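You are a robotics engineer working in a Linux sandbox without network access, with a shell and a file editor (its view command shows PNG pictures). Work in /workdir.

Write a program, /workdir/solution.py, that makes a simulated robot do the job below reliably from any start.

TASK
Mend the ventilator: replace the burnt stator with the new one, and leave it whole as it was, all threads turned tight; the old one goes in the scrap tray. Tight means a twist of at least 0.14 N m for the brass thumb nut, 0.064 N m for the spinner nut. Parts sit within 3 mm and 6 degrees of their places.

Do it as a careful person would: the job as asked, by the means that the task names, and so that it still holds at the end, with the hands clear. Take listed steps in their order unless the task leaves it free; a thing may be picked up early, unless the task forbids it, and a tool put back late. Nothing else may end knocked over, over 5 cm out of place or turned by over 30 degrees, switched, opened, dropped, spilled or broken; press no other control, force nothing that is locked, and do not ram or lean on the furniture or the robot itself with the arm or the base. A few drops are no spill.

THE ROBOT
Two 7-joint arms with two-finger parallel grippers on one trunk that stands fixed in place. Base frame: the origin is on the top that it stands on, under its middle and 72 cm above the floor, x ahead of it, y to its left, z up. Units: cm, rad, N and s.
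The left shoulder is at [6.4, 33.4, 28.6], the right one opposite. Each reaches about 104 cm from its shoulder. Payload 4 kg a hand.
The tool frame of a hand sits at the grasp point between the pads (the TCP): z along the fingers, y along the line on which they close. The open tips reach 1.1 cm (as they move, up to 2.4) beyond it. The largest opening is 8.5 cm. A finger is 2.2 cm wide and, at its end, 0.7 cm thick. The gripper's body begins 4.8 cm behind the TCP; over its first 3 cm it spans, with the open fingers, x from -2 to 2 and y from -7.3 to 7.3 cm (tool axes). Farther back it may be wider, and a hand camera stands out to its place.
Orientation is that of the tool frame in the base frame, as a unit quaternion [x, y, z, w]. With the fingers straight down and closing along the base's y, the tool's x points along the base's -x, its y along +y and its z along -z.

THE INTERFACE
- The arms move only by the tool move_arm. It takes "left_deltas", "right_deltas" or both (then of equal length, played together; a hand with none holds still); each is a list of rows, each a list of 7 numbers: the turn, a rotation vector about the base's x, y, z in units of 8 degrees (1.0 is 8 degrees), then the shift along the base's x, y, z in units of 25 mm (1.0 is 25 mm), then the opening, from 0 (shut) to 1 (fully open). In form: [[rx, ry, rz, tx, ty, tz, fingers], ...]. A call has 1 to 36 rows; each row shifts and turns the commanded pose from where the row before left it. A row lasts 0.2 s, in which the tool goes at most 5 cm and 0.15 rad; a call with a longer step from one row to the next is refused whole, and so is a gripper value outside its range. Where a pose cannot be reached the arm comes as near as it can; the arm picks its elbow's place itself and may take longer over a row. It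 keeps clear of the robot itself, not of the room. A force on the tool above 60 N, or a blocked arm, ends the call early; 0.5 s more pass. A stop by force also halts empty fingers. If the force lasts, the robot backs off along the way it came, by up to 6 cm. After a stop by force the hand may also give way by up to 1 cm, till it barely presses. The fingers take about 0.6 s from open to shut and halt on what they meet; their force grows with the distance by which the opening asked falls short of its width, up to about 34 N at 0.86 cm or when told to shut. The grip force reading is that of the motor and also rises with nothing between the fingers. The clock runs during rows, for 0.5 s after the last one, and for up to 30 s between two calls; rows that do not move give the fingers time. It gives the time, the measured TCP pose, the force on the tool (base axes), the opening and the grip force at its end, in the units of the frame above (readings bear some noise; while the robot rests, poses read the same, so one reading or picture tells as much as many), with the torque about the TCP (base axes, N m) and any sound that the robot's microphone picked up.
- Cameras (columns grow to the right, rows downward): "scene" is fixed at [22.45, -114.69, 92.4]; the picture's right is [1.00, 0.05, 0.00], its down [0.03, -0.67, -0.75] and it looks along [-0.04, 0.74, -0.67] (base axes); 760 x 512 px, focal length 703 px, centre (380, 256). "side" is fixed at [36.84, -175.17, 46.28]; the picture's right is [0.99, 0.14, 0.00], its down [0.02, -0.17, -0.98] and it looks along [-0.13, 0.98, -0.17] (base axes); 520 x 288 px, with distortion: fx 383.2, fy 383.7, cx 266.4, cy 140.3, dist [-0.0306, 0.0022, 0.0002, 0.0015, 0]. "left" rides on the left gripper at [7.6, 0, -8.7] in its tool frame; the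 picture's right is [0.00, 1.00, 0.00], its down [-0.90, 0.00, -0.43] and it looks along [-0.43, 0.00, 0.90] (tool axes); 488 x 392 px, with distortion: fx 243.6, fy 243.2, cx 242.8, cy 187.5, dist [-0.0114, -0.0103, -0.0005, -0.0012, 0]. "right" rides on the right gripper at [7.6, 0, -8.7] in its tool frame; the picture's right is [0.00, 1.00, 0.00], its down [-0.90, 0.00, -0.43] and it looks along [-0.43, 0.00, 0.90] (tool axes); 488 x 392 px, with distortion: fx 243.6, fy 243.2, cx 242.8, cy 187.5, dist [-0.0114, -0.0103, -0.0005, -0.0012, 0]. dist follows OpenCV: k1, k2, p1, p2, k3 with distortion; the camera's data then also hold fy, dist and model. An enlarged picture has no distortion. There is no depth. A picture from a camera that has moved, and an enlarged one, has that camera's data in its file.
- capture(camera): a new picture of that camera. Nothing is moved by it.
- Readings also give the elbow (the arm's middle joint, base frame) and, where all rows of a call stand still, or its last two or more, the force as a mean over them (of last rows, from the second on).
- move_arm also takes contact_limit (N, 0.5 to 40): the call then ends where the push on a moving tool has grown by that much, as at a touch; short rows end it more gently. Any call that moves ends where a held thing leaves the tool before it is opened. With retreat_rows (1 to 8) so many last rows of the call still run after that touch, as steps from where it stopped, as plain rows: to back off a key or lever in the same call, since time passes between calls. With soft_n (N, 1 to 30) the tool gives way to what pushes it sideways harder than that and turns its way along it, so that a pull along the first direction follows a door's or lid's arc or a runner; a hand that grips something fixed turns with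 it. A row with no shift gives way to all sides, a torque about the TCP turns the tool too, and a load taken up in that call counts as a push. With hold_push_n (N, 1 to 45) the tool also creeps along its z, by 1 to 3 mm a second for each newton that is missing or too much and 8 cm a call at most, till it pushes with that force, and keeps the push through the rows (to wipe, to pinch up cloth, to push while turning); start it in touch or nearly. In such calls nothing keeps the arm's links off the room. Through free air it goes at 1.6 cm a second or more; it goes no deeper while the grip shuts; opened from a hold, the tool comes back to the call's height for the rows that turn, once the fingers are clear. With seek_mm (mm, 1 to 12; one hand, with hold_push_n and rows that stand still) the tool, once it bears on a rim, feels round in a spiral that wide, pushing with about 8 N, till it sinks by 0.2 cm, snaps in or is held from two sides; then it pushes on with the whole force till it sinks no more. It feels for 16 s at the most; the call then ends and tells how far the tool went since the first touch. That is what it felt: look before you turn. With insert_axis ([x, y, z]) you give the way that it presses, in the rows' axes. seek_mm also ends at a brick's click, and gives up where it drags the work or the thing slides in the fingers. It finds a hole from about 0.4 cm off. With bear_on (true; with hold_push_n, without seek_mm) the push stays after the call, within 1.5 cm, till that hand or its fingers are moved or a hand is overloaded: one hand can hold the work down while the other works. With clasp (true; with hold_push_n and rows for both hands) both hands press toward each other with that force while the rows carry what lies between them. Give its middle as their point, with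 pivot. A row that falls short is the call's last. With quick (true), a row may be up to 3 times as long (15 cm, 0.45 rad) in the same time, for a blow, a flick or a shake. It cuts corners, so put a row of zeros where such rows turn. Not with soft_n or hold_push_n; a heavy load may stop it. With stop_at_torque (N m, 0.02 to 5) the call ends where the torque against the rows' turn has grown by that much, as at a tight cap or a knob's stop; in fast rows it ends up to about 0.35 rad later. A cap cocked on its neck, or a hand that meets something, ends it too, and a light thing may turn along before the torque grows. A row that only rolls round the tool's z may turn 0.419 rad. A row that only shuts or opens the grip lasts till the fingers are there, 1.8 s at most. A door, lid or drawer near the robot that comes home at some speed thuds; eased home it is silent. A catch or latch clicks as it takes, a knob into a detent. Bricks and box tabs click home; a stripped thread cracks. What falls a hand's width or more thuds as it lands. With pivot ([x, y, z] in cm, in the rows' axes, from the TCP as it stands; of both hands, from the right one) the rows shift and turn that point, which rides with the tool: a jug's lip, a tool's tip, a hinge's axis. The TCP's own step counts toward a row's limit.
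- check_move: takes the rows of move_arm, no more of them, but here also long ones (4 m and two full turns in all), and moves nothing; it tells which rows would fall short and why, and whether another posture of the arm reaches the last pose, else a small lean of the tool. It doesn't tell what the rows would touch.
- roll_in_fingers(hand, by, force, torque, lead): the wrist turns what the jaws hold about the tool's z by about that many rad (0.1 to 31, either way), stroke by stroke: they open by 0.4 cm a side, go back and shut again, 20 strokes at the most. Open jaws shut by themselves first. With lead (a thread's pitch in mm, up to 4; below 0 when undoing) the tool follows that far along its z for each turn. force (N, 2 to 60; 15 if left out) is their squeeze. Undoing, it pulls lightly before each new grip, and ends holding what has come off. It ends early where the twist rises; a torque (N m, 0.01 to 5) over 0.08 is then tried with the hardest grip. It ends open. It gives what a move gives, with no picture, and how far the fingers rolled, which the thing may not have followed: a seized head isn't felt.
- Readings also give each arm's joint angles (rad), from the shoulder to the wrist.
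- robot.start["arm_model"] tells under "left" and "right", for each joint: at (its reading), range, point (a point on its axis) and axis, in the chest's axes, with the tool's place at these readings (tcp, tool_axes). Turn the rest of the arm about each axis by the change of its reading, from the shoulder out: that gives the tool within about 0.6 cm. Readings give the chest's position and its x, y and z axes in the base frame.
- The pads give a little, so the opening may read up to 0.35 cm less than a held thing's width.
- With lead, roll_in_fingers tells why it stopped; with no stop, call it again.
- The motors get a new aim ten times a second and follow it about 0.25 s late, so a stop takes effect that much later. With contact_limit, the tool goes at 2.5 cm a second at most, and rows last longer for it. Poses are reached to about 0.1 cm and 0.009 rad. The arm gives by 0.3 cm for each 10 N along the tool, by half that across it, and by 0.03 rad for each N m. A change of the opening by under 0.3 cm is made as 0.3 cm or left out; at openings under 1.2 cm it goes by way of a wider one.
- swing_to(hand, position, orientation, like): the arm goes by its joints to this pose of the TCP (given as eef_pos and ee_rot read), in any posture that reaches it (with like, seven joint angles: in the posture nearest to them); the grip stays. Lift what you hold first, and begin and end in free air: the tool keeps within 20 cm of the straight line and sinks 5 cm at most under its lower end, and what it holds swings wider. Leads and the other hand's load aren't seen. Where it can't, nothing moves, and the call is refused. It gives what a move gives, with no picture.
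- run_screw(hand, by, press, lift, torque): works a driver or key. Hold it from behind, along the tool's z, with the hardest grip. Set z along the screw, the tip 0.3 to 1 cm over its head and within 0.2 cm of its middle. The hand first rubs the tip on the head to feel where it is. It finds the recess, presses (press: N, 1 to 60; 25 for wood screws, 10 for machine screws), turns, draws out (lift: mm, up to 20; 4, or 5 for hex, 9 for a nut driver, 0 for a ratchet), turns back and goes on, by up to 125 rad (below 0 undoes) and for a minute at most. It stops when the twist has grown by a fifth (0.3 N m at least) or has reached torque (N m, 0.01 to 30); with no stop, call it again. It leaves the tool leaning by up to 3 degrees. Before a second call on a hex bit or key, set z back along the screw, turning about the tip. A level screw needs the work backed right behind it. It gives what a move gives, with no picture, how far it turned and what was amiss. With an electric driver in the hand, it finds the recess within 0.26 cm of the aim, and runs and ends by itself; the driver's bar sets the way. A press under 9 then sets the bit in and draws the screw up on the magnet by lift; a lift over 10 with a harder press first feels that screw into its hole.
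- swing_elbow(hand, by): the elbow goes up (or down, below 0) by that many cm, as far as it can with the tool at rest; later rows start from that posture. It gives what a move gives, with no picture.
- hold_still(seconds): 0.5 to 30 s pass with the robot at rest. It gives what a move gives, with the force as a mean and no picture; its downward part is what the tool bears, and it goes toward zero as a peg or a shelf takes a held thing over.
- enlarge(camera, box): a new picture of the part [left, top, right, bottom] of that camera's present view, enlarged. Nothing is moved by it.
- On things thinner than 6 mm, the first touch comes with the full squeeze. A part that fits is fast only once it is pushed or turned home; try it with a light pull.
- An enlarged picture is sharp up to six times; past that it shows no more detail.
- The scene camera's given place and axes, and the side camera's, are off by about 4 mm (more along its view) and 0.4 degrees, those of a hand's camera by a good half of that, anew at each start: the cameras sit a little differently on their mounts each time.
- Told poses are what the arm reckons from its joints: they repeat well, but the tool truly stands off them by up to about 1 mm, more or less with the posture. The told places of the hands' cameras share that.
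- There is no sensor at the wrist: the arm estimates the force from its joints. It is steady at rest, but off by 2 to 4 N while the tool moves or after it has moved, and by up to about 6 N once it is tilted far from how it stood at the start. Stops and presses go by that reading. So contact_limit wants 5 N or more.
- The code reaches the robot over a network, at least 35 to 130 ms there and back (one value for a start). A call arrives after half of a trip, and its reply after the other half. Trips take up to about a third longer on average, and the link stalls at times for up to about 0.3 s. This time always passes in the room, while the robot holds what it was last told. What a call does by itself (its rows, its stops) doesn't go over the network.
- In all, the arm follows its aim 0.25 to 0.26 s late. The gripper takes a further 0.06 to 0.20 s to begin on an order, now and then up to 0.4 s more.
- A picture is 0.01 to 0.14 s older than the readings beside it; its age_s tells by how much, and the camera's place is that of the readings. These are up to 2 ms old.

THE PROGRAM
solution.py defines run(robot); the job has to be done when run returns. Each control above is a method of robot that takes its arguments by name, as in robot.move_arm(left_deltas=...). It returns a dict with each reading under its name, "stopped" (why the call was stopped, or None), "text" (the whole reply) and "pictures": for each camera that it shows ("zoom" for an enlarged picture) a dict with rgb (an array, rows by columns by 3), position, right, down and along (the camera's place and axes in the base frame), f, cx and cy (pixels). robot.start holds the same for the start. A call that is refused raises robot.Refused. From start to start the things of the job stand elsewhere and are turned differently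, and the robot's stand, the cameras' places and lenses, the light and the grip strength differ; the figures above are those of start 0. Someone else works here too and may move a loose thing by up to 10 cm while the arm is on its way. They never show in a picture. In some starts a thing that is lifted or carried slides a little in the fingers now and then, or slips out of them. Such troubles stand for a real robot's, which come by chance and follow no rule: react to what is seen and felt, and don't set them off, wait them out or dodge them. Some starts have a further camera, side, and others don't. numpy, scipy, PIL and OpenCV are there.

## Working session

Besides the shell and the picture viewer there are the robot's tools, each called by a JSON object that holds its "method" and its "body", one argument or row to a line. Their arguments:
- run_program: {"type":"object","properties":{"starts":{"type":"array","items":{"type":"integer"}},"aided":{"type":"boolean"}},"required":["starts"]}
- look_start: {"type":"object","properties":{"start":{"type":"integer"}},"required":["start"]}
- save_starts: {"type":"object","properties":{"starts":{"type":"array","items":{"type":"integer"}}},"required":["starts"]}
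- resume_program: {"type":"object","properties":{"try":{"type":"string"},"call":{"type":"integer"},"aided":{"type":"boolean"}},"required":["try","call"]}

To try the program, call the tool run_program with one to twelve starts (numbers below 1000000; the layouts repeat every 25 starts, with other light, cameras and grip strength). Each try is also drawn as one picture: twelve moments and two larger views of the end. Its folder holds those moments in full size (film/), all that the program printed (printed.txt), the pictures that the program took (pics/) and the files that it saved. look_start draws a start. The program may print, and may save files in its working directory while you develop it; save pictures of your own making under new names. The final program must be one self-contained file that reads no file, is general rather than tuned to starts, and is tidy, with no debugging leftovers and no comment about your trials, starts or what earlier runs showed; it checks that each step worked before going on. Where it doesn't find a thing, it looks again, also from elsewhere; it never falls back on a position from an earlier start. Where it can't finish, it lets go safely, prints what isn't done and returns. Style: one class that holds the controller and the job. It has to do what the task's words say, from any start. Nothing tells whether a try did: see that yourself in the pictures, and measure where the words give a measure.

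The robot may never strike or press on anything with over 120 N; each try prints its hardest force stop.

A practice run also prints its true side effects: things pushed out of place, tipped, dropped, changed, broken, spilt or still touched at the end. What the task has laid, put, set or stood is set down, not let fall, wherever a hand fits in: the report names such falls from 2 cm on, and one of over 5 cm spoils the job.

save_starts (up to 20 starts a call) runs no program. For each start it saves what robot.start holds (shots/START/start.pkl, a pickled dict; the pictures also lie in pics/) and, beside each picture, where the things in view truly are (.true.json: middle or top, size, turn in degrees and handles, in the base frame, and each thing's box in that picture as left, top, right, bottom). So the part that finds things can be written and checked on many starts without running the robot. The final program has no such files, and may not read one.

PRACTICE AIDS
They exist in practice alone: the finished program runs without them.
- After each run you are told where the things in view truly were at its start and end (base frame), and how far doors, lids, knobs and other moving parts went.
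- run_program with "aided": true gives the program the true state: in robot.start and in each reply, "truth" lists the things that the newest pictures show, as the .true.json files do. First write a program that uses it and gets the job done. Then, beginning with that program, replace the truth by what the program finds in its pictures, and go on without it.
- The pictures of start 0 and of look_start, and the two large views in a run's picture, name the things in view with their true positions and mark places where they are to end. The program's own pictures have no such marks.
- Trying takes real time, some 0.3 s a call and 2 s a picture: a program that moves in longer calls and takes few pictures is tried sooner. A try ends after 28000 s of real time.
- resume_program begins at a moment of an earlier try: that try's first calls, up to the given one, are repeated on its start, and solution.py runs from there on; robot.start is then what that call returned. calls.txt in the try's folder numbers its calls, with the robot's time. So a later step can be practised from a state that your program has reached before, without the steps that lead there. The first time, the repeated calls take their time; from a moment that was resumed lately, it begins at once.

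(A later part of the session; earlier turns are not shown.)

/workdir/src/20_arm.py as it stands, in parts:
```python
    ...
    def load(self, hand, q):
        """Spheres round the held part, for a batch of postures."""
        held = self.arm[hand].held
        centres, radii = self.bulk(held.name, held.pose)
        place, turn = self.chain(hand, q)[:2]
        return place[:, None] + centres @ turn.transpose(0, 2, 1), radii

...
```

View /workdir/pics/z_042_start114.png

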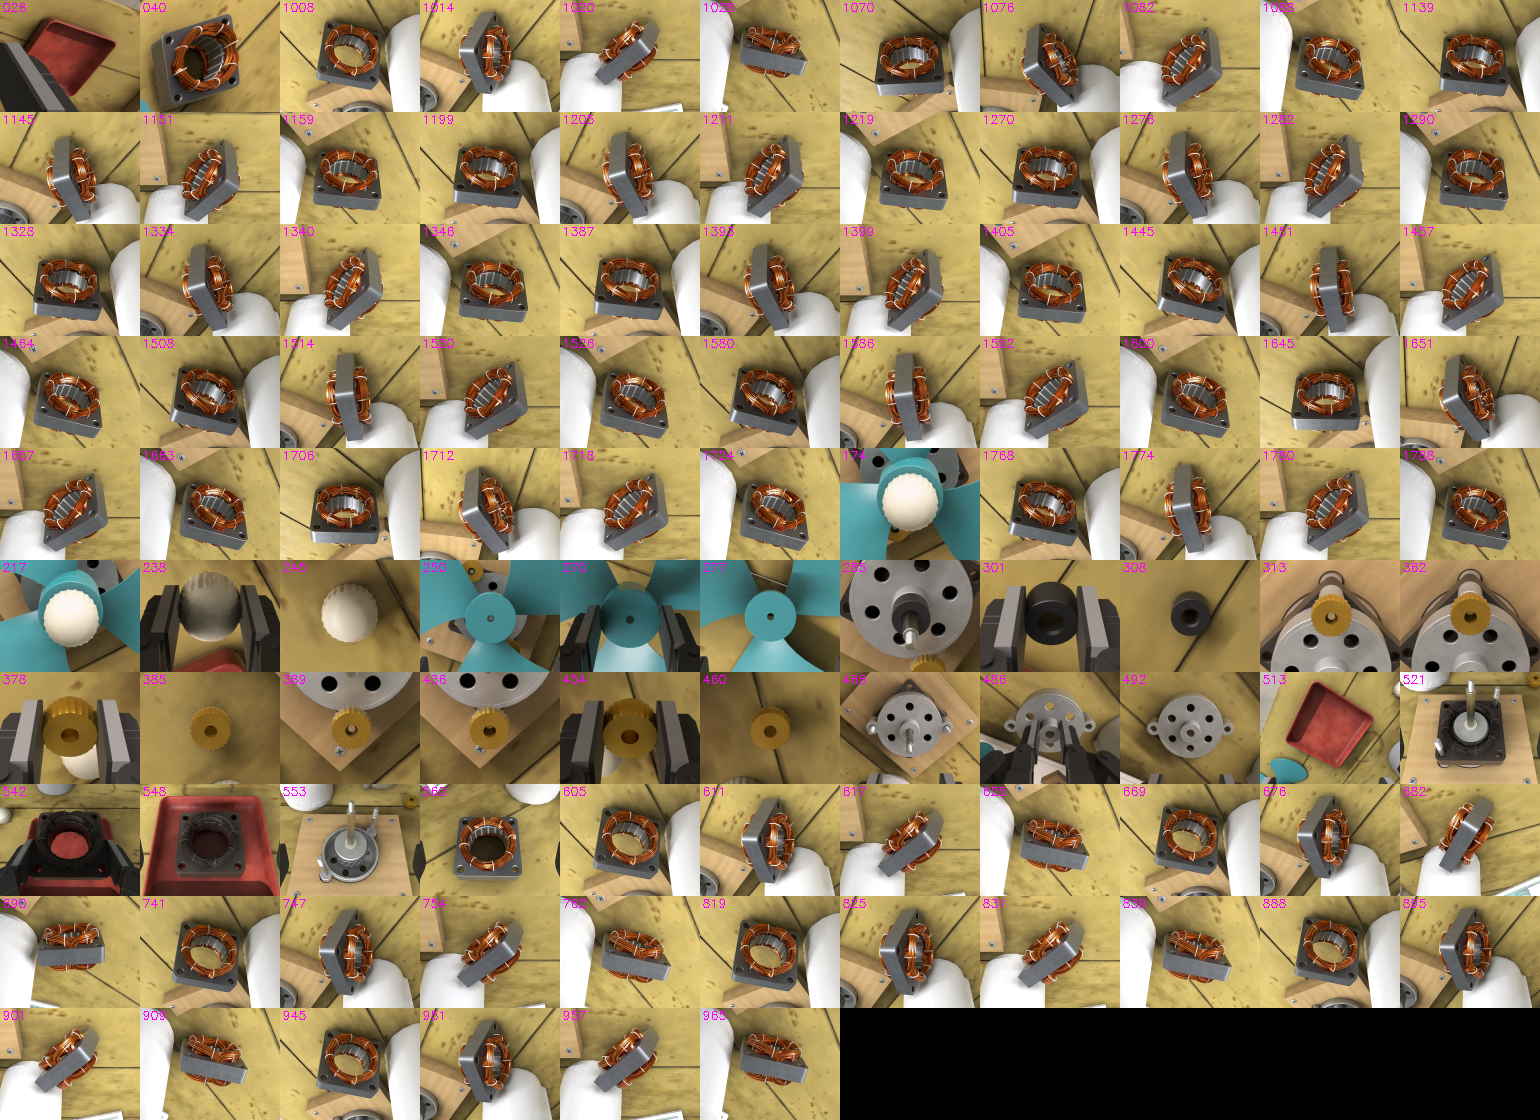

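View /workdir/runs/042_start117/film.png

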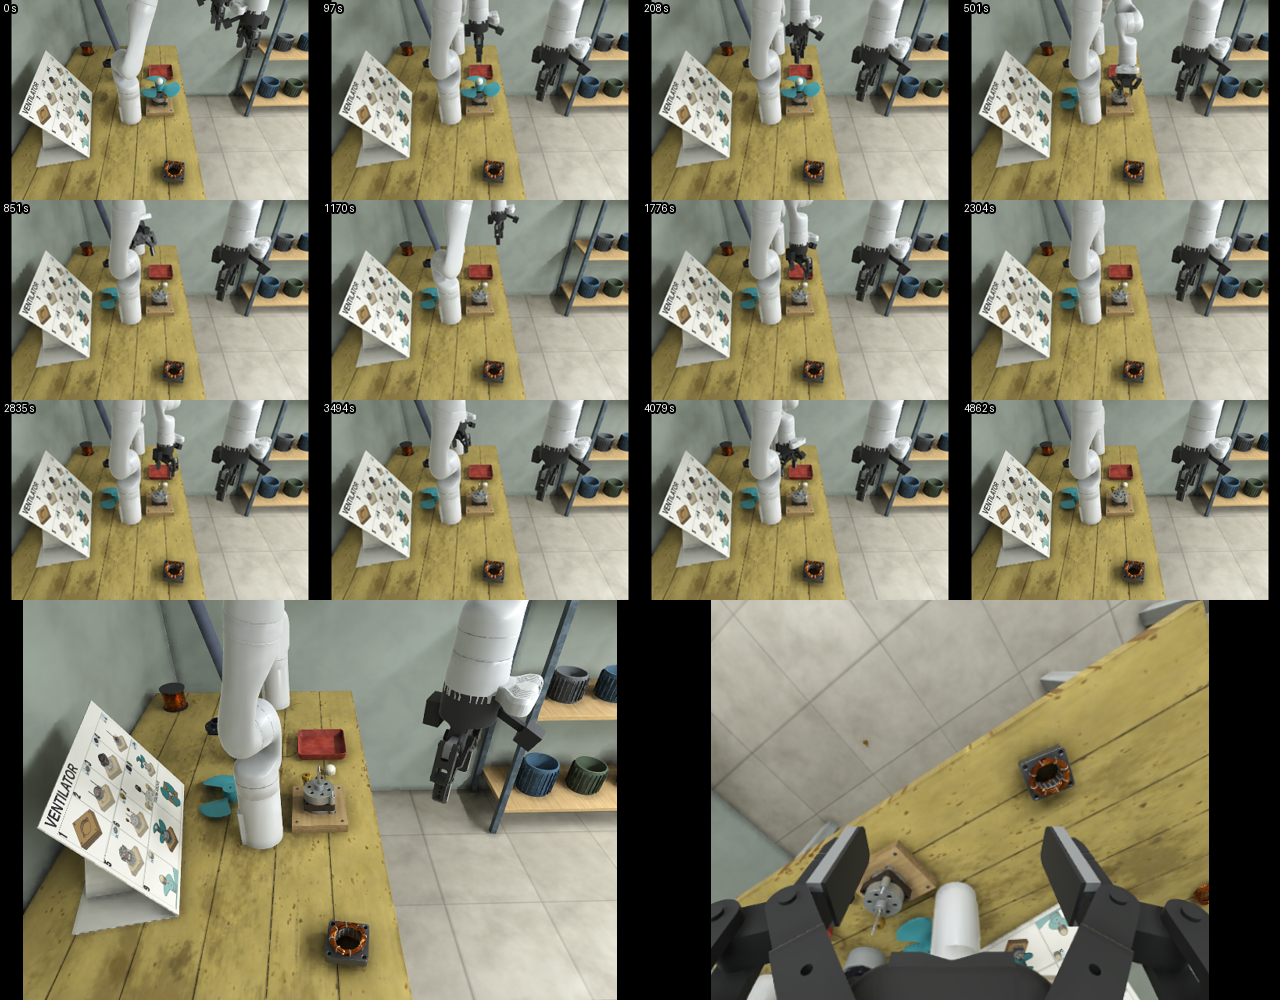

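```bash
cd /workdir && ls runs/042_start117/pics | grep zoom.png | sort -n | head -24 | tr '\n' ' '; echo; sed -n 405,450p runs/042_start117/calls.txt | tr '\n' ';'; echo; echo; sed -n 525,720p runs/042_start114/calls.txt | awk '{printf "%s %s %s;", $1,$2,substr($4,1,7)}'
```

```text
029_zoom.png 056_zoom.png 180_zoom.png 222_zoom.png 241_zoom.png 247_zoom.png 253_zoom.png 269_zoom.png 275_zoom.png 287_zoom.png 306_zoom.png 312_zoom.png 319_zoom.png 367_zoom.png 425_zoom.png 433_zoom.png 441_zoom.png 449_zoom.png 462_zoom.png 470_zoom.png 478_zoom.png 489_zoom.png 500_zoom.png 507_zoom.png 
405 616.7 s check_move;406 619.7 s move_arm;407 620.9 s swing_elbow;408 621.0 s check_move;409 623.2 s move_arm;410 624.1 s swing_elbow;411 625.2 s hold_still;412 625.2 s capture;413 626.3 s hold_still;414 626.4 s enlarge;415 627.3 s swing_elbow;416 627.4 s check_move;417 630.0 s move_arm;418 631.5 s swing_elbow;419 632.5 s hold_still;420 632.6 s capture;421 633.7 s hold_still;422 633.8 s enlarge;423 634.7 s swing_elbow;424 634.8 s check_move;425 636.8 s move_arm;426 638.6 s swing_elbow;427 639.7 s hold_still;428 639.7 s capture;429 640.8 s hold_still;430 640.9 s enlarge;431 641.8 s swing_elbow;432 642.0 s check_move;433 643.0 s move_arm;434 643.8 s swing_elbow;435 643.9 s check_move;436 645.9 s move_arm;437 647.1 s swing_elbow;438 648.2 s hold_still;439 648.3 s capture;440 649.4 s hold_still;441 649.5 s enlarge;442 650.2 s check_move;443 655.0 s move_arm;444 656.2 s swing_elbow;445 656.3 s check_move;446 660.0 s move_arm;447 661.5 s swing_elbow;448 662.5 s hold_still;449 662.6 s capture;450 663.7 s hold_still;

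525 863.2 move_ar;526 863.3 check_m;527 865.1 move_ar;528 866.2 hold_st;529 866.3 capture;530 866.5 check_m;531 869.5 move_ar;532 870.6 hold_st;533 870.7 capture;534 870.9 check_m;535 873.7 move_ar;536 874.9 hold_st;537 874.9 capture;538 875.1 check_m;539 876.9 move_ar;540 877.0 check_m;541 878.8 move_ar;542 879.9 hold_st;543 880.0 capture;544 880.5 check_m;545 883.9 move_ar;546 884.0 check_m;547 887.8 move_ar;548 888.9 hold_st;549 889.0 capture;550 890.1 hold_st;551 890.1 enlarge;552 890.3 check_m;553 892.5 move_ar;554 893.6 hold_st;555 893.7 capture;556 894.8 hold_st;557 894.9 enlarge;558 895.1 check_m;559 897.5 move_ar;560 898.6 hold_st;561 898.7 capture;562 899.8 hold_st;563 899.9 enlarge;564 900.1 check_m;565 901.9 move_ar;566 902.0 check_m;567 903.4 move_ar;568 904.5 hold_st;569 904.5 capture;570 905.6 hold_st;571 905.7 enlarge;572 929.5 check_m;573 934.6 move_ar;574 934.9 check_m;575 939.2 move_ar;576 939.3 check_m;577 943.5 move_ar;578 944.6 swing_e;579 944.7 check_m;580 945.5 move_ar;581 946.8 swing_e;582 947.0 check_m;583 951.3 move_ar;584 951.4 check_m;585 955.0 move_ar;586 956.8 swing_t;587 957.0 check_m;588 960.5 move_ar;589 960.6 check_m;590 963.2 move_ar;591 964.3 hold_st;592 964.4 capture;593 964.6 check_m;594 967.0 move_ar;595 968.1 hold_st;596 968.2 capture;597 968.4 check_m;598 971.4 move_ar;599 972.5 hold_st;600 972.6 capture;601 972.8 check_m;602 974.7 move_ar;603 974.8 check_m;604 976.2 move_ar;605 977.3 hold_st;606 977.4 capture;607 978.0 check_m;608 980.8 move_ar;609 980.9 check_m;610 983.9 move_ar;611 985.0 hold_st;612 985.1 capture;613 986.2 hold_st;614 986.3 enlarge;615 986.4 check_m;616 988.6 move_ar;617 989.7 hold_st;618 989.8 capture;619 990.9 hold_st;620 991.0 enlarge;621 991.2 check_m;622 993.0 move_ar;623 994.1 hold_st;624 994.2 capture;625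 995.3 hold_st;626 995.4 enlarge;627 995.5 check_m;628 997.0 move_ar;629 997.1 check_m;630 998.6 move_ar;631 999.6 hold_st;632 999.8 capture;633 1000.9 hold_st;634 1001.0 enlarge;635 1031.1 check_m;636 1035.2 move_ar;637 1035.4 check_m;638 1039.1 move_ar;639 1041.0 swing_e;640 1041.1 check_m;641 1045.3 move_ar;642 1046.7 swing_e;643 1046.8 check_m;644 1048.4 move_ar;645 1049.7 swing_e;646 1049.9 check_m;647 1053.8 move_ar;648 1055.2 swing_e;649 1055.3 check_m;650 1059.4 move_ar;651 1060.3 swing_e;652 1063.8 swing_t;653 1064.0 check_m;654 1066.6 move_ar;655 1066.7 check_m;656 1068.8 move_ar;657 1069.9 hold_st;658 1070.0 capture;659 1070.2 check_m;660 1072.7 move_ar;661 1073.8 hold_st;662 1073.9 capture;663 1074.1 check_m;664 1076.0 move_ar;665 1076.1 check_m;666 1077.9 move_ar;667 1079.0 hold_st;668 1079.1 capture;669 1079.3 check_m;670 1080.9 move_ar;671 1081.0 check_m;672 1082.8 move_ar;673 1083.9 hold_st;674 1084.0 capture;675 1084.4 check_m;676 1086.8 move_ar;677 1086.9 check_m;678 1089.3 move_ar;679 1089.5 check_m;680 1091.3 move_ar;681 1092.3 hold_st;682 1092.4 capture;683 1093.5 hold_st;684 1093.6 enlarge;685 1093.8 check_m;686 1096.2 move_ar;687 1097.3 hold_st;688 1097.4 capture;689 1098.5 hold_st;690 1098.6 enlarge;691 1098.7 check_m;692 1101.1 move_ar;693 1102.2 hold_st;694 1102.3 capture;695 1103.4 hold_st;696 1103.5 enlarge;697 1103.6 check_m;698 1105.2 move_ar;699 1105.3 check_m;700 1106.7 move_ar;701 1107.8 hold_st;702 1107.9 capture;703 1109.0 hold_st;704 1109.1 enlarge;705 1126.5 check_m;706 1131.3 move_ar;707 1131.6 check_m;708 1135.2 move_ar;709 1136.4 swing_e;710 1136.5 check_m;711 1136.7 check_m;712 1139.8 move_ar;713 1141.5 swing_e;714 1141.6 check_m;715 1143.9 move_ar;716 1145.2 swing_e;717 1145.3 check_m;718 1146.9 move_ar;719 1147.1 check_m;720 1149.7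 move_ar;
```

```bash
cd /workdir/dev && cat mk.sh; cat tap.py; ls
```

```text
cd /workdir; (cat src/*.py dev/tap.py dev/aid.py; for f in "$@"; do cat dev/$f.py; done; echo; echo "def run(robot): practise(JOB,robot)") > solution.py; python3 -m pyflakes solution.py 2>/dev/null; python3 -c "import ast;ast.parse(open('/workdir/solution.py').read())"


# ---------------------------------------------------------------- practice only
import pickle, traceback, time
CAP=2200
NAMES={'spinner':'spinner nut','impeller':'fan impeller','collar':'dust collar','nut':'brass thumb nut','shell':'front motor shell','tray':'scrap tray','rotor':'cage rotor','rear':'rear motor shell'}
class Tap:
    def __init__(s,robot):
        s.r=robot; s.start=robot.start; s.Refused=robot.Refused; s.n=0; s.f=open('log.txt','w'); s.truth=s.start.get('truth',[]); s.known={}; s.note(s.truth); s.t=0
    def note(s,truth):
        for n in {t['name'] for t in truth}: s.known[n]=[t for t in truth if t['name']==n]
    def say(s,*a):
        print('[%d %.0fs]'%(s.n,s.t),*a); print('#',*a,file=s.f,flush=True)
    def __getattr__(s,fn):
        def call(**k):
            s.n+=1
            if s.n>CAP: raise KeyError('call cap')
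            try: r=getattr(s.r,fn)(**k)
            except s.Refused as e:
                s.say('REFUSED',fn,str(e)[:200]); raise
            if 'truth' in r: s.truth=r['truth']; s.note(s.truth)
            s.t=r.get('time',s.t)
            h=k.get('hand') or ('left' if 'left_deltas' in k else 'right' if 'right_deltas' in k else None)
            opts={a:(len(b) if 'deltas' in a else b) for a,b in k.items() if a not in('like','orientation')}
            extra=[l[:220] for l in r['text'].split('\n') if l and not l.startswith(('left_','right_','chest','time','every row','head pan')) and 'joints allow' not in l]
            line='%d %.1f %s %s'%(s.n,s.t,fn,opts)
            if h and h+'_eef_pos' in r:
                R=Rotation.from_quat(r[h+'_ee_rot']).as_matrix()
                line+=' p%s yaw%.0f F%s T%s gap%.2f gf%.0f q%s'%(r[h+'_eef_pos'],Mender.yaw((0,R))+180,r[h+'_force'],r[h+'_wrist_torque'],r[h+'_finger_gap'],r[h+'_grip_force'],np.round(r[h+'_joint angles'],2).tolist())
            print(line,extra or '',file=s.f,flush=True)
            if fn in('move_arm','swing_to','hold_still') and any(('as was asked' not in e and 'mean' not in e and 'elbow' not in e) for e in extra): s.say('   !',fn,extra)
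            return r
        return call
def brief(t): return '%s %s y%.0f t%s'%(t['name'][:9],t.get('centre',t.get('top')),t['yaw'],t.get('tilt'))
class Watched(Mender):
    records=[]
    def keep(s,fn,name,view,**more):
        if view is None: return
        pic=dict(view.picture); pic['rgb']=cv2.imencode('.jpg',pic['rgb'],[cv2.IMWRITE_JPEG_QUALITY,96,cv2.IMWRITE_JPEG_SAMPLING_FACTOR,cv2.IMWRITE_JPEG_SAMPLING_FACTOR_444])[1]
        h=view.hand; held=s.arm[h].held
        s.records.append(dict(fn=fn,name=name,hand=h,picture=pic,mount=s.arm[h].mount.copy(),tint=s.arm[h].tint.copy(),tool=s.pose(h),gap=s.now[h+'_finger_gap'],call=s.robot.n,truth=s.robot.truth,
            things={n:(p.copy(),t.copy()) for n,(p,t) in s.things.items()},seats={n:(p.copy(),t.copy()) for n,(p,t) in s.seats.items()},built=set(s.built),held=held and dict(vars(held)),**more))
    def snap(s,h):
        v=super().snap(h); s.keep('snap',None,v); return v
    def true_pose(s,name,near=None,fresh=False):
        key=NAMES.get(s.kind(name),name); ts=[t for t in s.robot.truth if t['name']==key] if fresh else s.robot.known.get(key,[])
        out=[]
        for t in ts:
            yaw=t['yaw']-90; k=s.kind(name)
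            if k=='tray':
                c=np.array(t.get('centre',t.get('top')),float); c[2]=0; out.append((c,s.spin(s.wrap(yaw,90)),t)); continue
            c=np.array(t['centre'],float); c[2]=t['foot_top_z'][0]
            if k=='impeller': c=c-s.spin(yaw)@[0.42,0.5,0]
            out.append((c,s.spin(yaw),t))
        if near is not None: out.sort(key=lambda o:np.linalg.norm(o[0]-near))
        return out[0] if out else None
def traced(cls,*names):
    for n in names:
        def wrapper(s,*a,_f=getattr(cls,n),_n=n,**k):
            def fmt(x): return np.round(x,2).tolist() if isinstance(x,(np.ndarray,float)) else tuple(map(fmt,x)) if isinstance(x,tuple) else (x.name,round(x.yaw),x.lean,round(np.ptp(x.rolls))) if isinstance(x,SimpleNamespace) else x
            s.robot.say(_n,*map(fmt,a)); r=_f(s,*a,**k)
            if r is False: s.robot.say('   ',_n,'-> False')
            return r
        setattr(cls,n,wrapper)
traced(Watched,'take','set_down','insert','wind','tighten','comes_off','search','regain','examine','undo','screw_on','install','park','scrap','put_aside','lose','bar_blades','unwind','swing','withdraw','nudge','make_room')
def practise(cls,robot,job='mend'):
    tap=Tap(robot); m=cls(tap)
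    try: getattr(m,job)(); tap.say('DONE')
    except Exception as e:
        tap.say('FAILED',repr(e)); print(traceback.format_exc()[-1800:])
    finally:
        pickle.dump(m.records,open('records.pkl','wb')); pickle.dump(dict(bare=m.bare,columns=m.columns,things=m.things,sides=m.sides,front=m.front,seats=m.seats,built=m.built),open('chart.pkl','wb'))
aid.py
aid2.py
allfake.sh
b1.py
b2.py
base.py
ch.py
d.py
drops.py
ds.py
e1.py
e2.py
e3.py
e4.py
e5.py
e6.py
e7.py
ed1.py
ed2.py
exp.py
fake.py
juggle.py
kin.py
lg.sh
lint.py
mk.sh
mont.py
off.py
ortho.py
plot.py
reg.py
slip.py
sph.py
src_bak1
src_bak2
src_bak3
src_bak4
src_bak5
src_bak6
src_bak7
src_bak8
sub.py
t1.py
t10.py
t11.py
t12.py
t13.py
t14.py
t15.py
t16.py
t17.py
t18.py
t19.py
t2.py
t20.py
t21.py
t22.py
t23.py
t24.py
t25.py
t26.py
t27.py
t28.py
t29.py
t3.py
t30.py
t31.py
t32.py
t33.py
t34.py
t35.py
t36.py
t37.py
t38.py
t39.py
t4.py
t40.py
t41.py
t42.py
t43.py
t44.py
t45.py
t46.py
t47.py
t48.py
t49.py
t5.py
t50.py
t51.py
t52.py
t6.py
t7.py
t8.py
t9.py
tap.py
tv.py
```

```bash
cd /workdir && sed -n 355,392p runs/042_start117/calls.txt | awk '{printf "%s %s %s;", $1,$2,substr($4,1,7)}'; echo; echo; sed -n 500,530p runs/042_start114/calls.txt | awk '{printf "%s %s %s;", $1,$2,substr($4,1,7)}'; echo; python3 - <<'E'
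import json,glob
for run,a,b in (('042_start117',360,425),('042_start114',548,610)):
    fs=sorted(glob.glob('/workdir/runs/%s/pics/*.json'%run),key=lambda f:int(f.split('/')[-1].split('_')[0]))
    for f in fs:
        n=int(f.split('/')[-1].split('_')[0])
        if a<=n<=b: j=json.load(open(f)); print(f.split('/')[-1],j['position'],j['along'])
E
cat dev/drops.py dev/slip.py dev/aid.py dev/e7.py; ls runs/042_start117/film
```

```text
355 558.6 check_m;356 561.3 move_ar;357 562.4 hold_st;358 562.5 capture;359 562.6 check_m;360 565.6 move_ar;361 566.7 hold_st;362 566.8 capture;363 569.1 check_m;364 572.7 move_ar;365 572.8 check_m;366 576.4 move_ar;367 578.6 swing_t;368 578.8 check_m;369 581.1 move_ar;370 581.2 check_m;371 583.4 move_ar;372 583.5 check_m;373 585.7 move_ar;374 586.5 swing_e;375 587.6 hold_st;376 587.7 capture;377 588.8 hold_st;378 588.9 enlarge;379 589.8 swing_e;380 589.9 check_m;381 593.1 move_ar;382 594.6 swing_e;383 595.7 hold_st;384 595.8 capture;385 596.9 hold_st;386 597.0 enlarge;387 597.9 swing_e;388 598.0 check_m;389 601.2 move_ar;390 602.7 swing_e;391 603.8 hold_st;392 603.9 capture;

500 823.3 hold_st;501 823.4 enlarge;502 824.8 swing_e;503 825.0 check_m;504 832.8 move_ar;505 836.5 move_ar;506 839.3 swing_e;507 840.4 hold_st;508 840.5 enlarge;509 841.0 check_m;510 841.8 move_ar;511 844.8 move_ar;512 845.6 move_ar;513 846.4 move_ar;514 847.2 move_ar;515 848.4 move_ar;516 849.7 move_ar;517 851.1 move_ar;518 852.4 swing_e;519 853.6 check_m;520 857.3 move_ar;521 858.2 move_ar;522 859.6 move_ar;523 861.3 swing_e;524 861.4 check_m;525 863.2 move_ar;526 863.3 check_m;527 865.1 move_ar;528 866.2 hold_st;529 866.3 capture;530 866.5 check_m;
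367_zoom.json [27.44, -33.3, 30.73] [-0.306, 0.2992, -0.9037]
395_right.json [22.36, -31.22, 29.76] [0.0752, 0.4231, -0.903]
400_right.json [30.84, -26.39, 29.79] [-0.4058, 0.1497, -0.9016]
404_right.json [27.56, -17.21, 29.79] [-0.22, -0.3704, -0.9024]
408_right.json [17.94, -18.83, 29.75] [0.327, -0.2782, -0.9032]
423_left.json [19.75, -13.74, 25.38] [-0.3336, -0.2794, -0.9004]
425_zoom.json [19.75, -13.74, 25.38] [-0.3336, -0.2794, -0.9003]
548_zoom.json [29.79, 3.92, 23.39] [-0.565, -0.0006, -0.8251]
553_zoom.json [28.29, -24.88, 25.11] [-0.5637, -0.0029, -0.826]
560_zoom.json [20.03, -50.57, 23.01] [-0.4725, 0.3105, -0.8248]
582_right.json [2.81, -52.37, 27.19] [0.5922, 0.4965, -0.6347]
586_right.json [29.51, -57.03, 27.23] [-0.3869, 0.6676, -0.6361]
590_right.json [39.96, -38.83, 27.2] [-0.7703, -0.0019, -0.6377]
596_right.json [22.69, -18.1, 27.23] [-0.1346, -0.7595, -0.6364]
602_right.json [3.87, -54.79, 25.9] [0.3881, 0.6678, -0.6351]
605_zoom.json [3.87, -54.79, 25.9] [0.3881, 0.6679, -0.6351]
609_right.json [22.8, -54.69, 25.97] [-0.3844, 0.6673, -0.6379]

class Gone(Exception): pass
class Drops(Slippery):
    gone=()
    def recover(s,name):
        was=s.things[name][0].copy()
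        for h,a in s.arm.items():
            if a.aim[0][2]<26: s.grip(h,s.opening(name)); s.shift(h,5*s.UP,stride=1.5); hand=h
        s.robot.hold_still(seconds=1.5); s.robot.capture(camera='scene')
        others=[s.things[n][0] for n in s.things if n!=name and s.kind(n)==s.kind(name)=='nut']
        def truth():
            ts=s.robot.known.get(NAMES.get(s.kind(name),name),[])
            return max(ts,key=lambda t:min([np.linalg.norm(np.array(t['centre'])-o) for o in others]+[99]))
        s.things[name][0][2]=0; hand=s.worker if s.lookouts(s.worker,was,22.0,3) else s.helper
        for v in s.tour(hand,s.lookouts(hand,was,22.0,3)):
            s.records[-1].update(fn='wide',name=name); c=np.array(truth()['centre']); s.ctx=('fallen',name,(c,np.eye(3))); s.zoom(hand,c,s.looks(name).field+0.5)
        t=truth(); c=np.array(t['centre'],float); s.robot.say('FELL',name,'from',was.round(1).tolist(),{k:t[k] for k in('centre','yaw','tilt','foot_top_z')},'rec',len(s.records)-1)
        turn=s.spin(t['yaw']-90); c[2]=t['foot_top_z'][0]
        if name=='impeller': c-=turn@[0.42,0.5,0]
        s.things[name]=(c,turn)
        if np.linalg.norm(c-s.entry(name))<0.7 and t['tilt']<8: s.built.add(name)
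        elif t['tilt']>8 or abs(c[2]-s.support(c))>0.3: s.gone+=(name,); raise Gone(name)
    def attempts(s,name,step):
        if name not in s.gone:
            with suppress(Gone): super().attempts(name,step)
    def screw_on(s,name): s.install(name)
    def install(s,name):
        if name not in s.gone: super().install(name)
        if name in s.gone and name in('new stator','shell','collar','impeller'):
            rest=['new stator','shell','second nut','first nut','collar','impeller','spinner']
            for n in rest[rest.index(name)+1:]:
                def step():
                    if s.count.get((n,1),0)>=2: return True
                    grip,_=s.plan_parking(n)
                    if s.take(n,*grip):
                        s.travel(grip[0],s.carrying(grip[0],s.seats['spinner'][0]+s.UP*1.4,s.hand_yaw(grip[0]))); s.due=None; s.put_aside(grip[0])
                s.attempts(n,step)
            raise Gone('end')
JOB=Drops

class Slippery(Checked):
    "lets parts go at a random moment of a carry, to practise the recovery"
    due=None; chance=0.4; most=1; span=(0.5,7.0)
    def __init__(s,r):
        super().__init__(r); s.rng=np.random.default_rng(int(r.start['pictures']['scene']['rgb'].sum())); s.count={}; s.phase=0
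    def take(s,name,*a):
        s.due='arm' if s.count.get((name,s.phase),0)<s.most and s.rng.random()<s.chance else None
        return super().take(name,*a)
    def install(s,name): s.phase=1; return super().install(name)
    def play(s,h,steps,**o):
        held=s.arm[h].held
        if not held or s.due is None or o: return super().play(h,steps,**o)
        if s.due=='arm': s.due=s.robot.t+s.rng.uniform(*s.span)
        k=max(0,int((s.due-s.robot.t)/0.2))
        if k>=len(steps) or k>32: return super().play(h,steps,**o)
        s.due=None; key=(held.name,s.phase); s.count[key]=s.count.get(key,0)+1; gap=steps[0][2]; w=held.width
        steps=steps[:k]+[(p,t,w+1.0) for p,t,g in (steps[k:]+[steps[-1]]*2)[:3]]
        at=s.compose(steps[k][:2],held.pose)[0]
        s.robot.say('FORCED',held.name,'at',at.round(1).tolist(),'speed %.0f'%(np.linalg.norm(steps[k+1][0]-steps[k][0])*5))
        s.now=s.robot.move_arm(**s.rows(h,steps)); s.arm[h].aim=steps[-1][:2]
        super().play(h,[(*s.arm[h].aim,gap)]); s.robot.say('   caught again'); return False
JOB=Slippery
class Checked(Watched):
    "the real program; the truth is only compared and logged"
    ctx=None; last=None
    def zoom(s,h,middle,radius):
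        v=super().zoom(h,middle,radius); s.keep(s.ctx[0],s.ctx[1],v,guess=s.ctx[2]); return v
    def fit(s,*a):
        r=super().fit(*a); s.last=round(float(r[1]),2); return r
    def versus(s,name,pose):
        t=s.true_pose(name,pose[0],True)
        if not t: return 'no truth'
        per={'stator':90,'shell':180,'impeller':360,'tray':90}.get(s.kind(name))
        return 'err %s %s tilt %s'%((pose[0]-t[0]).round(2).tolist(),round(s.wrap(s.yaw(pose)-s.yaw(t),per),1) if per else '',t[2].get('tilt'))
    def inspect(s,h,name,pose=None):
        guess=pose or s.things[name]; s.ctx=('inspect',name,guess); r=super().inspect(h,name,pose); p=s.things[name] if r else guess
        s.robot.say('   inspect' if pose is None else '   try',name,r,s.last,p[0].round(2).tolist(),s.versus(name,p),'built' if name in s.built else '','rec',len(s.records)-1); return r
    def inspect_held(s,h):
        held=s.arm[h].held; p0=s.compose(s.pose(h),held.pose); s.ctx=('held',held.name,p0); r=super().inspect_held(h); p=s.compose(s.pose(h),held.pose)
        s.robot.say('   held',held.name,r,s.last,'moved',(p[0]-p0[0]).round(2).tolist(),'tilt %.1f'%np.degrees(np.arccos(min(1,p[1][2,2]))),s.versus(held.name,p),'rec',len(s.records)-1); return r
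    def inspect_seat(s,h,name):
        s.ctx=('seat',name,s.seats[name]); super().inspect_seat(h,name); t=s.true_pose('rear',None,True); off=s.STUDS.get(name,np.zeros(3))
        s.robot.say('   seat',name,s.last,t and ('err',(s.seats[name][0]-t[0]-t[1]@off)[:2].round(2).tolist()),round(s.yaw(s.seats[name]),1),[brief(t) for t in s.robot.truth if 'rear' in t['name'] or 'rotor' in t['name']])
    def survey(s):
        super().survey()
        s.robot.say('survey',s.worker,'front',s.front,'sides',s.sides,{h:(a.mount.round(2).tolist(),a.tint.round(2).tolist()) for h,a in s.arm.items()},'columns',len(s.columns))
        for n in ('burnt stator','impeller','new stator','tray'):
            t=s.true_pose(n,s.things[n][0]); s.robot.say('   ',n,s.things[n][0].round(2).tolist(),round(s.yaw(s.things[n]),1),t and (t[0].round(2).tolist(),round(s.yaw(t),1)))
    def regain(s,name):
        s.robot.capture(camera='scene'); s.robot.say('LOST',name,[brief(t) for t in s.robot.truth if t['name']==NAMES.get(s.kind(name),name)]); return super().regain(name)
    def guesses(s,views,name,heights):
        r=super().guesses(views,name,heights)
        if len(views)>1: s.robot.say('   guesses',name,np.round(r,1).tolist(),'recs to',len(s.records)-1)
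        return r
    def fit_freely(s,*a):
        t0=time.process_time(); r=super().fit_freely(*a); s.robot.say('      free fit',len(a[0]),'views',s.middle(a[1],r[0]).round(2).tolist(),'tilt %.0f toward %.0f a %.2f'%(s.tilt(r[0]),s.bearing(r[0][1][:,2]),r[1]),'cpu %.0f'%(time.process_time()-t0)); s.last=None; return r
    def examine(s,name,point):
        s.ctx=('fallen',name,(point,np.eye(3))); r=super().examine(name,point); p=s.things[name]
        s.robot.say('   examined',name,r,r and (s.middle(name,p).round(2).tolist(),round(s.tilt(p)),s.last),'lost' if name in s.lost else 'built' if name in s.built else 'stands','TRUE',[brief(t) for t in s.robot.known.get(NAMES.get(s.kind(name),name),[])],'rec',len(s.records)-1); return r
    def stand_up(s,name,g,righted,landing):
        s.robot.say('stand_up',name,g.hand,'yaw',g.yaw,'lean %.0f -> %.0f left %.0f'%(np.degrees(np.arctan2(-g.pose[1][2,0]*-1,-g.pose[1][2,2]))*-1,g.lean,g.left),'width',g.width,'rating %.1f'%g.rating,'to',landing[0].round(1).tolist(),landing[1]); return super().stand_up(name,g,righted,landing)
    def pinch(s,h,w,*a):
        r=super().pinch(h,w,*a)
        if not r: s.robot.say('   pinch failed')
        return r
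    def close_in(s,*a):
        r=super().close_in(*a)
        if not r: s.robot.say('   close_in failed')
        return r
    def travel(s,h,goal,gap=None):
        try: return super().travel(h,goal,gap)
        except s.Blocked: s.robot.say('   BLOCKED',h,goal[0].round(1).tolist(),round(s.yaw(goal)+180)); raise
    def centre_impeller(s,stroke):
        super().centre_impeller(stroke); s.robot.capture(camera='scene'); s.robot.say('centred; first',round(s.blades_at_first),[brief(t) for t in s.robot.truth if t['name'] in('fan impeller','cage rotor')])
    def mend(s):
        super().mend(); s.robot.capture(camera='scene'); s.robot.say([brief(t) for t in s.robot.truth])
JOB=Checked
class Flipped(Checked):
    "practice set-up: the parked shell is turned over by hand, then the program has to right it"
    flipped=0
    def flip(s,name):
        for g in sorted(s.rescues(name),key=lambda g:round(g.lean)):
            if g.width>7 and g.lean<-40 and g.rating>-9:
                over=45-g.lean; g.lean,g.left=45.0,over
                righted=s.compose((np.zeros(3),s.tool(0.0,g.lean)),s.compose(s.invert(g.pose),s.things[name]))
                ok=lambda places,yaws: (s.within_edges(places)>9)&(s.distances(places,{name})>8)
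                if landing:=s.landing(name,g.hand,g.lean,g.yaw,ok):
                    s.lose(name); s.flipped=1; return s.stand_up(name,g,righted,landing)
        raise RuntimeError('no flip')
    def next_step(s):
        step=super().next_step()
        if step[0].__name__ in('scrap','wrapper') and step[1]=='burnt stator':
            return None if s.flipped else (s.flip,'shell')
        return step
JOB=Flipped
CAP=900
00_0s.png
01_97s.png
02_208s.png
03_501s.png
04_851s.png
05_1170s.png
06_1776s.png
07_2304s.png
08_2835s.png
09_3494s.png
10_4079s.png
11_4862s.png
```

```bash
cd /workdir && sed -n 322,356p runs/042_start117/calls.txt | awk '{printf "%s %s %s;", $1,$2,substr($4,1,7)}'; echo; python3 - <<'E'
import cv2,numpy as np
d='/workdir/runs/042_start117/pics/'
ims=[cv2.resize(cv2.imread(d+f),(488,392)) for f in ('367_zoom.png','395_right.png','400_right.png')]
d='/workdir/runs/042_start114/pics/'
ims2=[cv2.resize(cv2.imread(d+f),(488,392)) for f in ('582_right.png','590_right.png','596_right.png')]
cv2.imwrite('/workdir/pics/f42.png',np.vstack([np.hstack(ims),np.hstack(ims2)]))
E
grep -h "LOST" runs/03[3-9]_*/printed.txt | wc -l; for r in runs/03[57]_*; do echo "$r: $(grep -c ' lose ' $r/printed.txt) $(grep 'LOST' $r/printed.txt | cut -c1-110 | head -3| tr '\n' '|') $(tail -3 $r/printed.txt | grep -o 'DONE\|FAILED.*')"; done
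```

```text
322 521.6 hold_st;323 521.6 enlarge;324 521.9 check_m;325 522.9 move_ar;326 526.2 move_ar;327 527.0 move_ar;328 527.8 move_ar;329 529.0 move_ar;330 530.2 move_ar;331 531.6 move_ar;332 532.4 move_ar;333 533.4 check_m;334 534.9 move_ar;335 535.9 move_ar;336 537.5 move_ar;337 537.7 check_m;338 539.9 move_ar;339 539.9 check_m;340 542.9 move_ar;341 542.9 check_m;342 545.1 move_ar;343 547.0 move_ar;344 549.2 swing_t;345 549.4 check_m;346 551.3 move_ar;347 551.4 check_m;348 553.2 move_ar;349 554.2 hold_st;350 554.3 capture;351 554.5 check_m;352 557.2 move_ar;353 558.3 hold_st;354 558.4 capture;355 558.6 check_m;356 561.3 move_ar;
80
runs/035_start1101: 0  DONE
runs/035_start1102: 1 [493 800s] LOST burnt stator ['burnt sta [19.2, -15.0, 4.3] y90 t0']| DONE
runs/035_start1103: 1 [397 681s] LOST second nut ['brass thu [9.0, 20.0, 0.9] y-99 t0', 'brass thu [0.3, 30.5, 1.1] y-175 t90']|    s.robot.capture(camera='scene'); s.robot.say('LOST',name,[brief(t) for t in s.robot.truth if t['name']==NA| 
runs/035_start1104: 3 [439 752s] LOST second nut ['brass thu [13.5, -22.1, 0.9] y-64 t0', 'brass thu [11.2, -7.0, 8.9] y-83 t0']|[646 1069s] LOST new stator ['new stato [-0.1, -12.8, 2.2] y66 t0']|[798 1264s] LOST second nut ['brass thu [13.5, -22.1, 0.9] y-64 t0', 'brass thu [6.0, -20.6, 0.9] y-64 t0']| DONE
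runs/035_start1105: 3 [657 1075s] LOST first nut ['brass thu [9.3, -4.4, 0.9] y-89 t0', 'brass thu [16.2, -22.1, 8.3] y-121 t0']|[724 1164s] LOST first nut ['brass thu [5.8, -19.1, 0.9] y-29 t0', 'brass thu [16.2, -22.1, 8.3] y-121 t0']| DONE
runs/035_start1106: 1 [571 930s] LOST shell ['front mot [2.9, 13.6, 1.8] y60 t0']| DONE
runs/035_start1108: 0  DONE
runs/035_start1109: 0  DONE
runs/035_start1110: 9 [243 371s] LOST impeller ['fan impel [7.6, -21.7, 1.9] y72 t5']|[336 475s] LOST collar ['dust coll [21.1, -2.6, 0.7] y90 t0']|[545 868s] LOST shell ['front mot [28.9, -27.5, 1.8] y88 t0']| DONE
runs/035_start1113: 2 [238 361s] LOST impeller ['fan impel [19.3, -14.3, 12.1] y117 t0']|[647 1059s] LOST shell ['front mot [4.3, -17.2, 1.8] y73 t0']| DONE
runs/035_start1119: 3 [433 782s] LOST shell ['front mot [27.1, -14.4, 1.8] y90 t0']|[629 1100s] LOST shell ['front mot [27.1, -13.5, 1.8] y92 t0']| DONE
runs/035_start1124: 0  DONE
runs/037_start1100: 0  DONE
runs/037_start1107: 1 [619 1000s] LOST second nut ['brass thu [13.5, -21.9, 0.9] y-152 t0', 'brass thu [-0.7, -26.6, 0.9] y145 t0']| DONE
runs/037_start1111: 0  DONE
runs/037_start1112: 1 [759 1288s] LOST collar ['dust coll [14.7, -10.1, 0.7] y39 t0']| DONE
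runs/037_start1114: 0  DONE
runs/037_start1116: 0  DONE
runs/037_start1118: 0  DONE
runs/037_start1121: 2 [499 813s] LOST burnt stator ['burnt sta [20.7, 14.0, 2.6] y90 t0']| DONE
runs/037_start1123: 1 [607 992s] LOST new stator ['new stato [17.9, -38.6, 2.2] y6 t0']| DONE
runs/037_start1134: 4 [248 382s] LOST impeller ['fan impel [9.5, -14.4, 13.4] y109 t7']|[332 523s] LOST impeller ['fan impel [19.2, -41.0, 1.7] y170 t0']|[951 1549s] LOST impeller ['fan impel [18.6, -40.8, 1.7] y167 t0']| DONE
runs/037_start1153: 1 [272 396s] LOST collar ['dust coll [13.6, 14.1, 0.7] y118 t0']| DONE
runs/037_start1156: 6 [605 960s] LOST second nut ['brass thu [-1.5, 11.0, 0.9] y-177 t0', 'brass thu [16.5, 44.6, 0.9] y167 t180']|[681 1049s] LOST second nut []|[778 1190s] LOST second nut ['brass thu [-1.5, 11.0, 0.9] y-177 t0', 'brass thu [16.0, 4.4, 1.1] y-137 t90']| DONE
```

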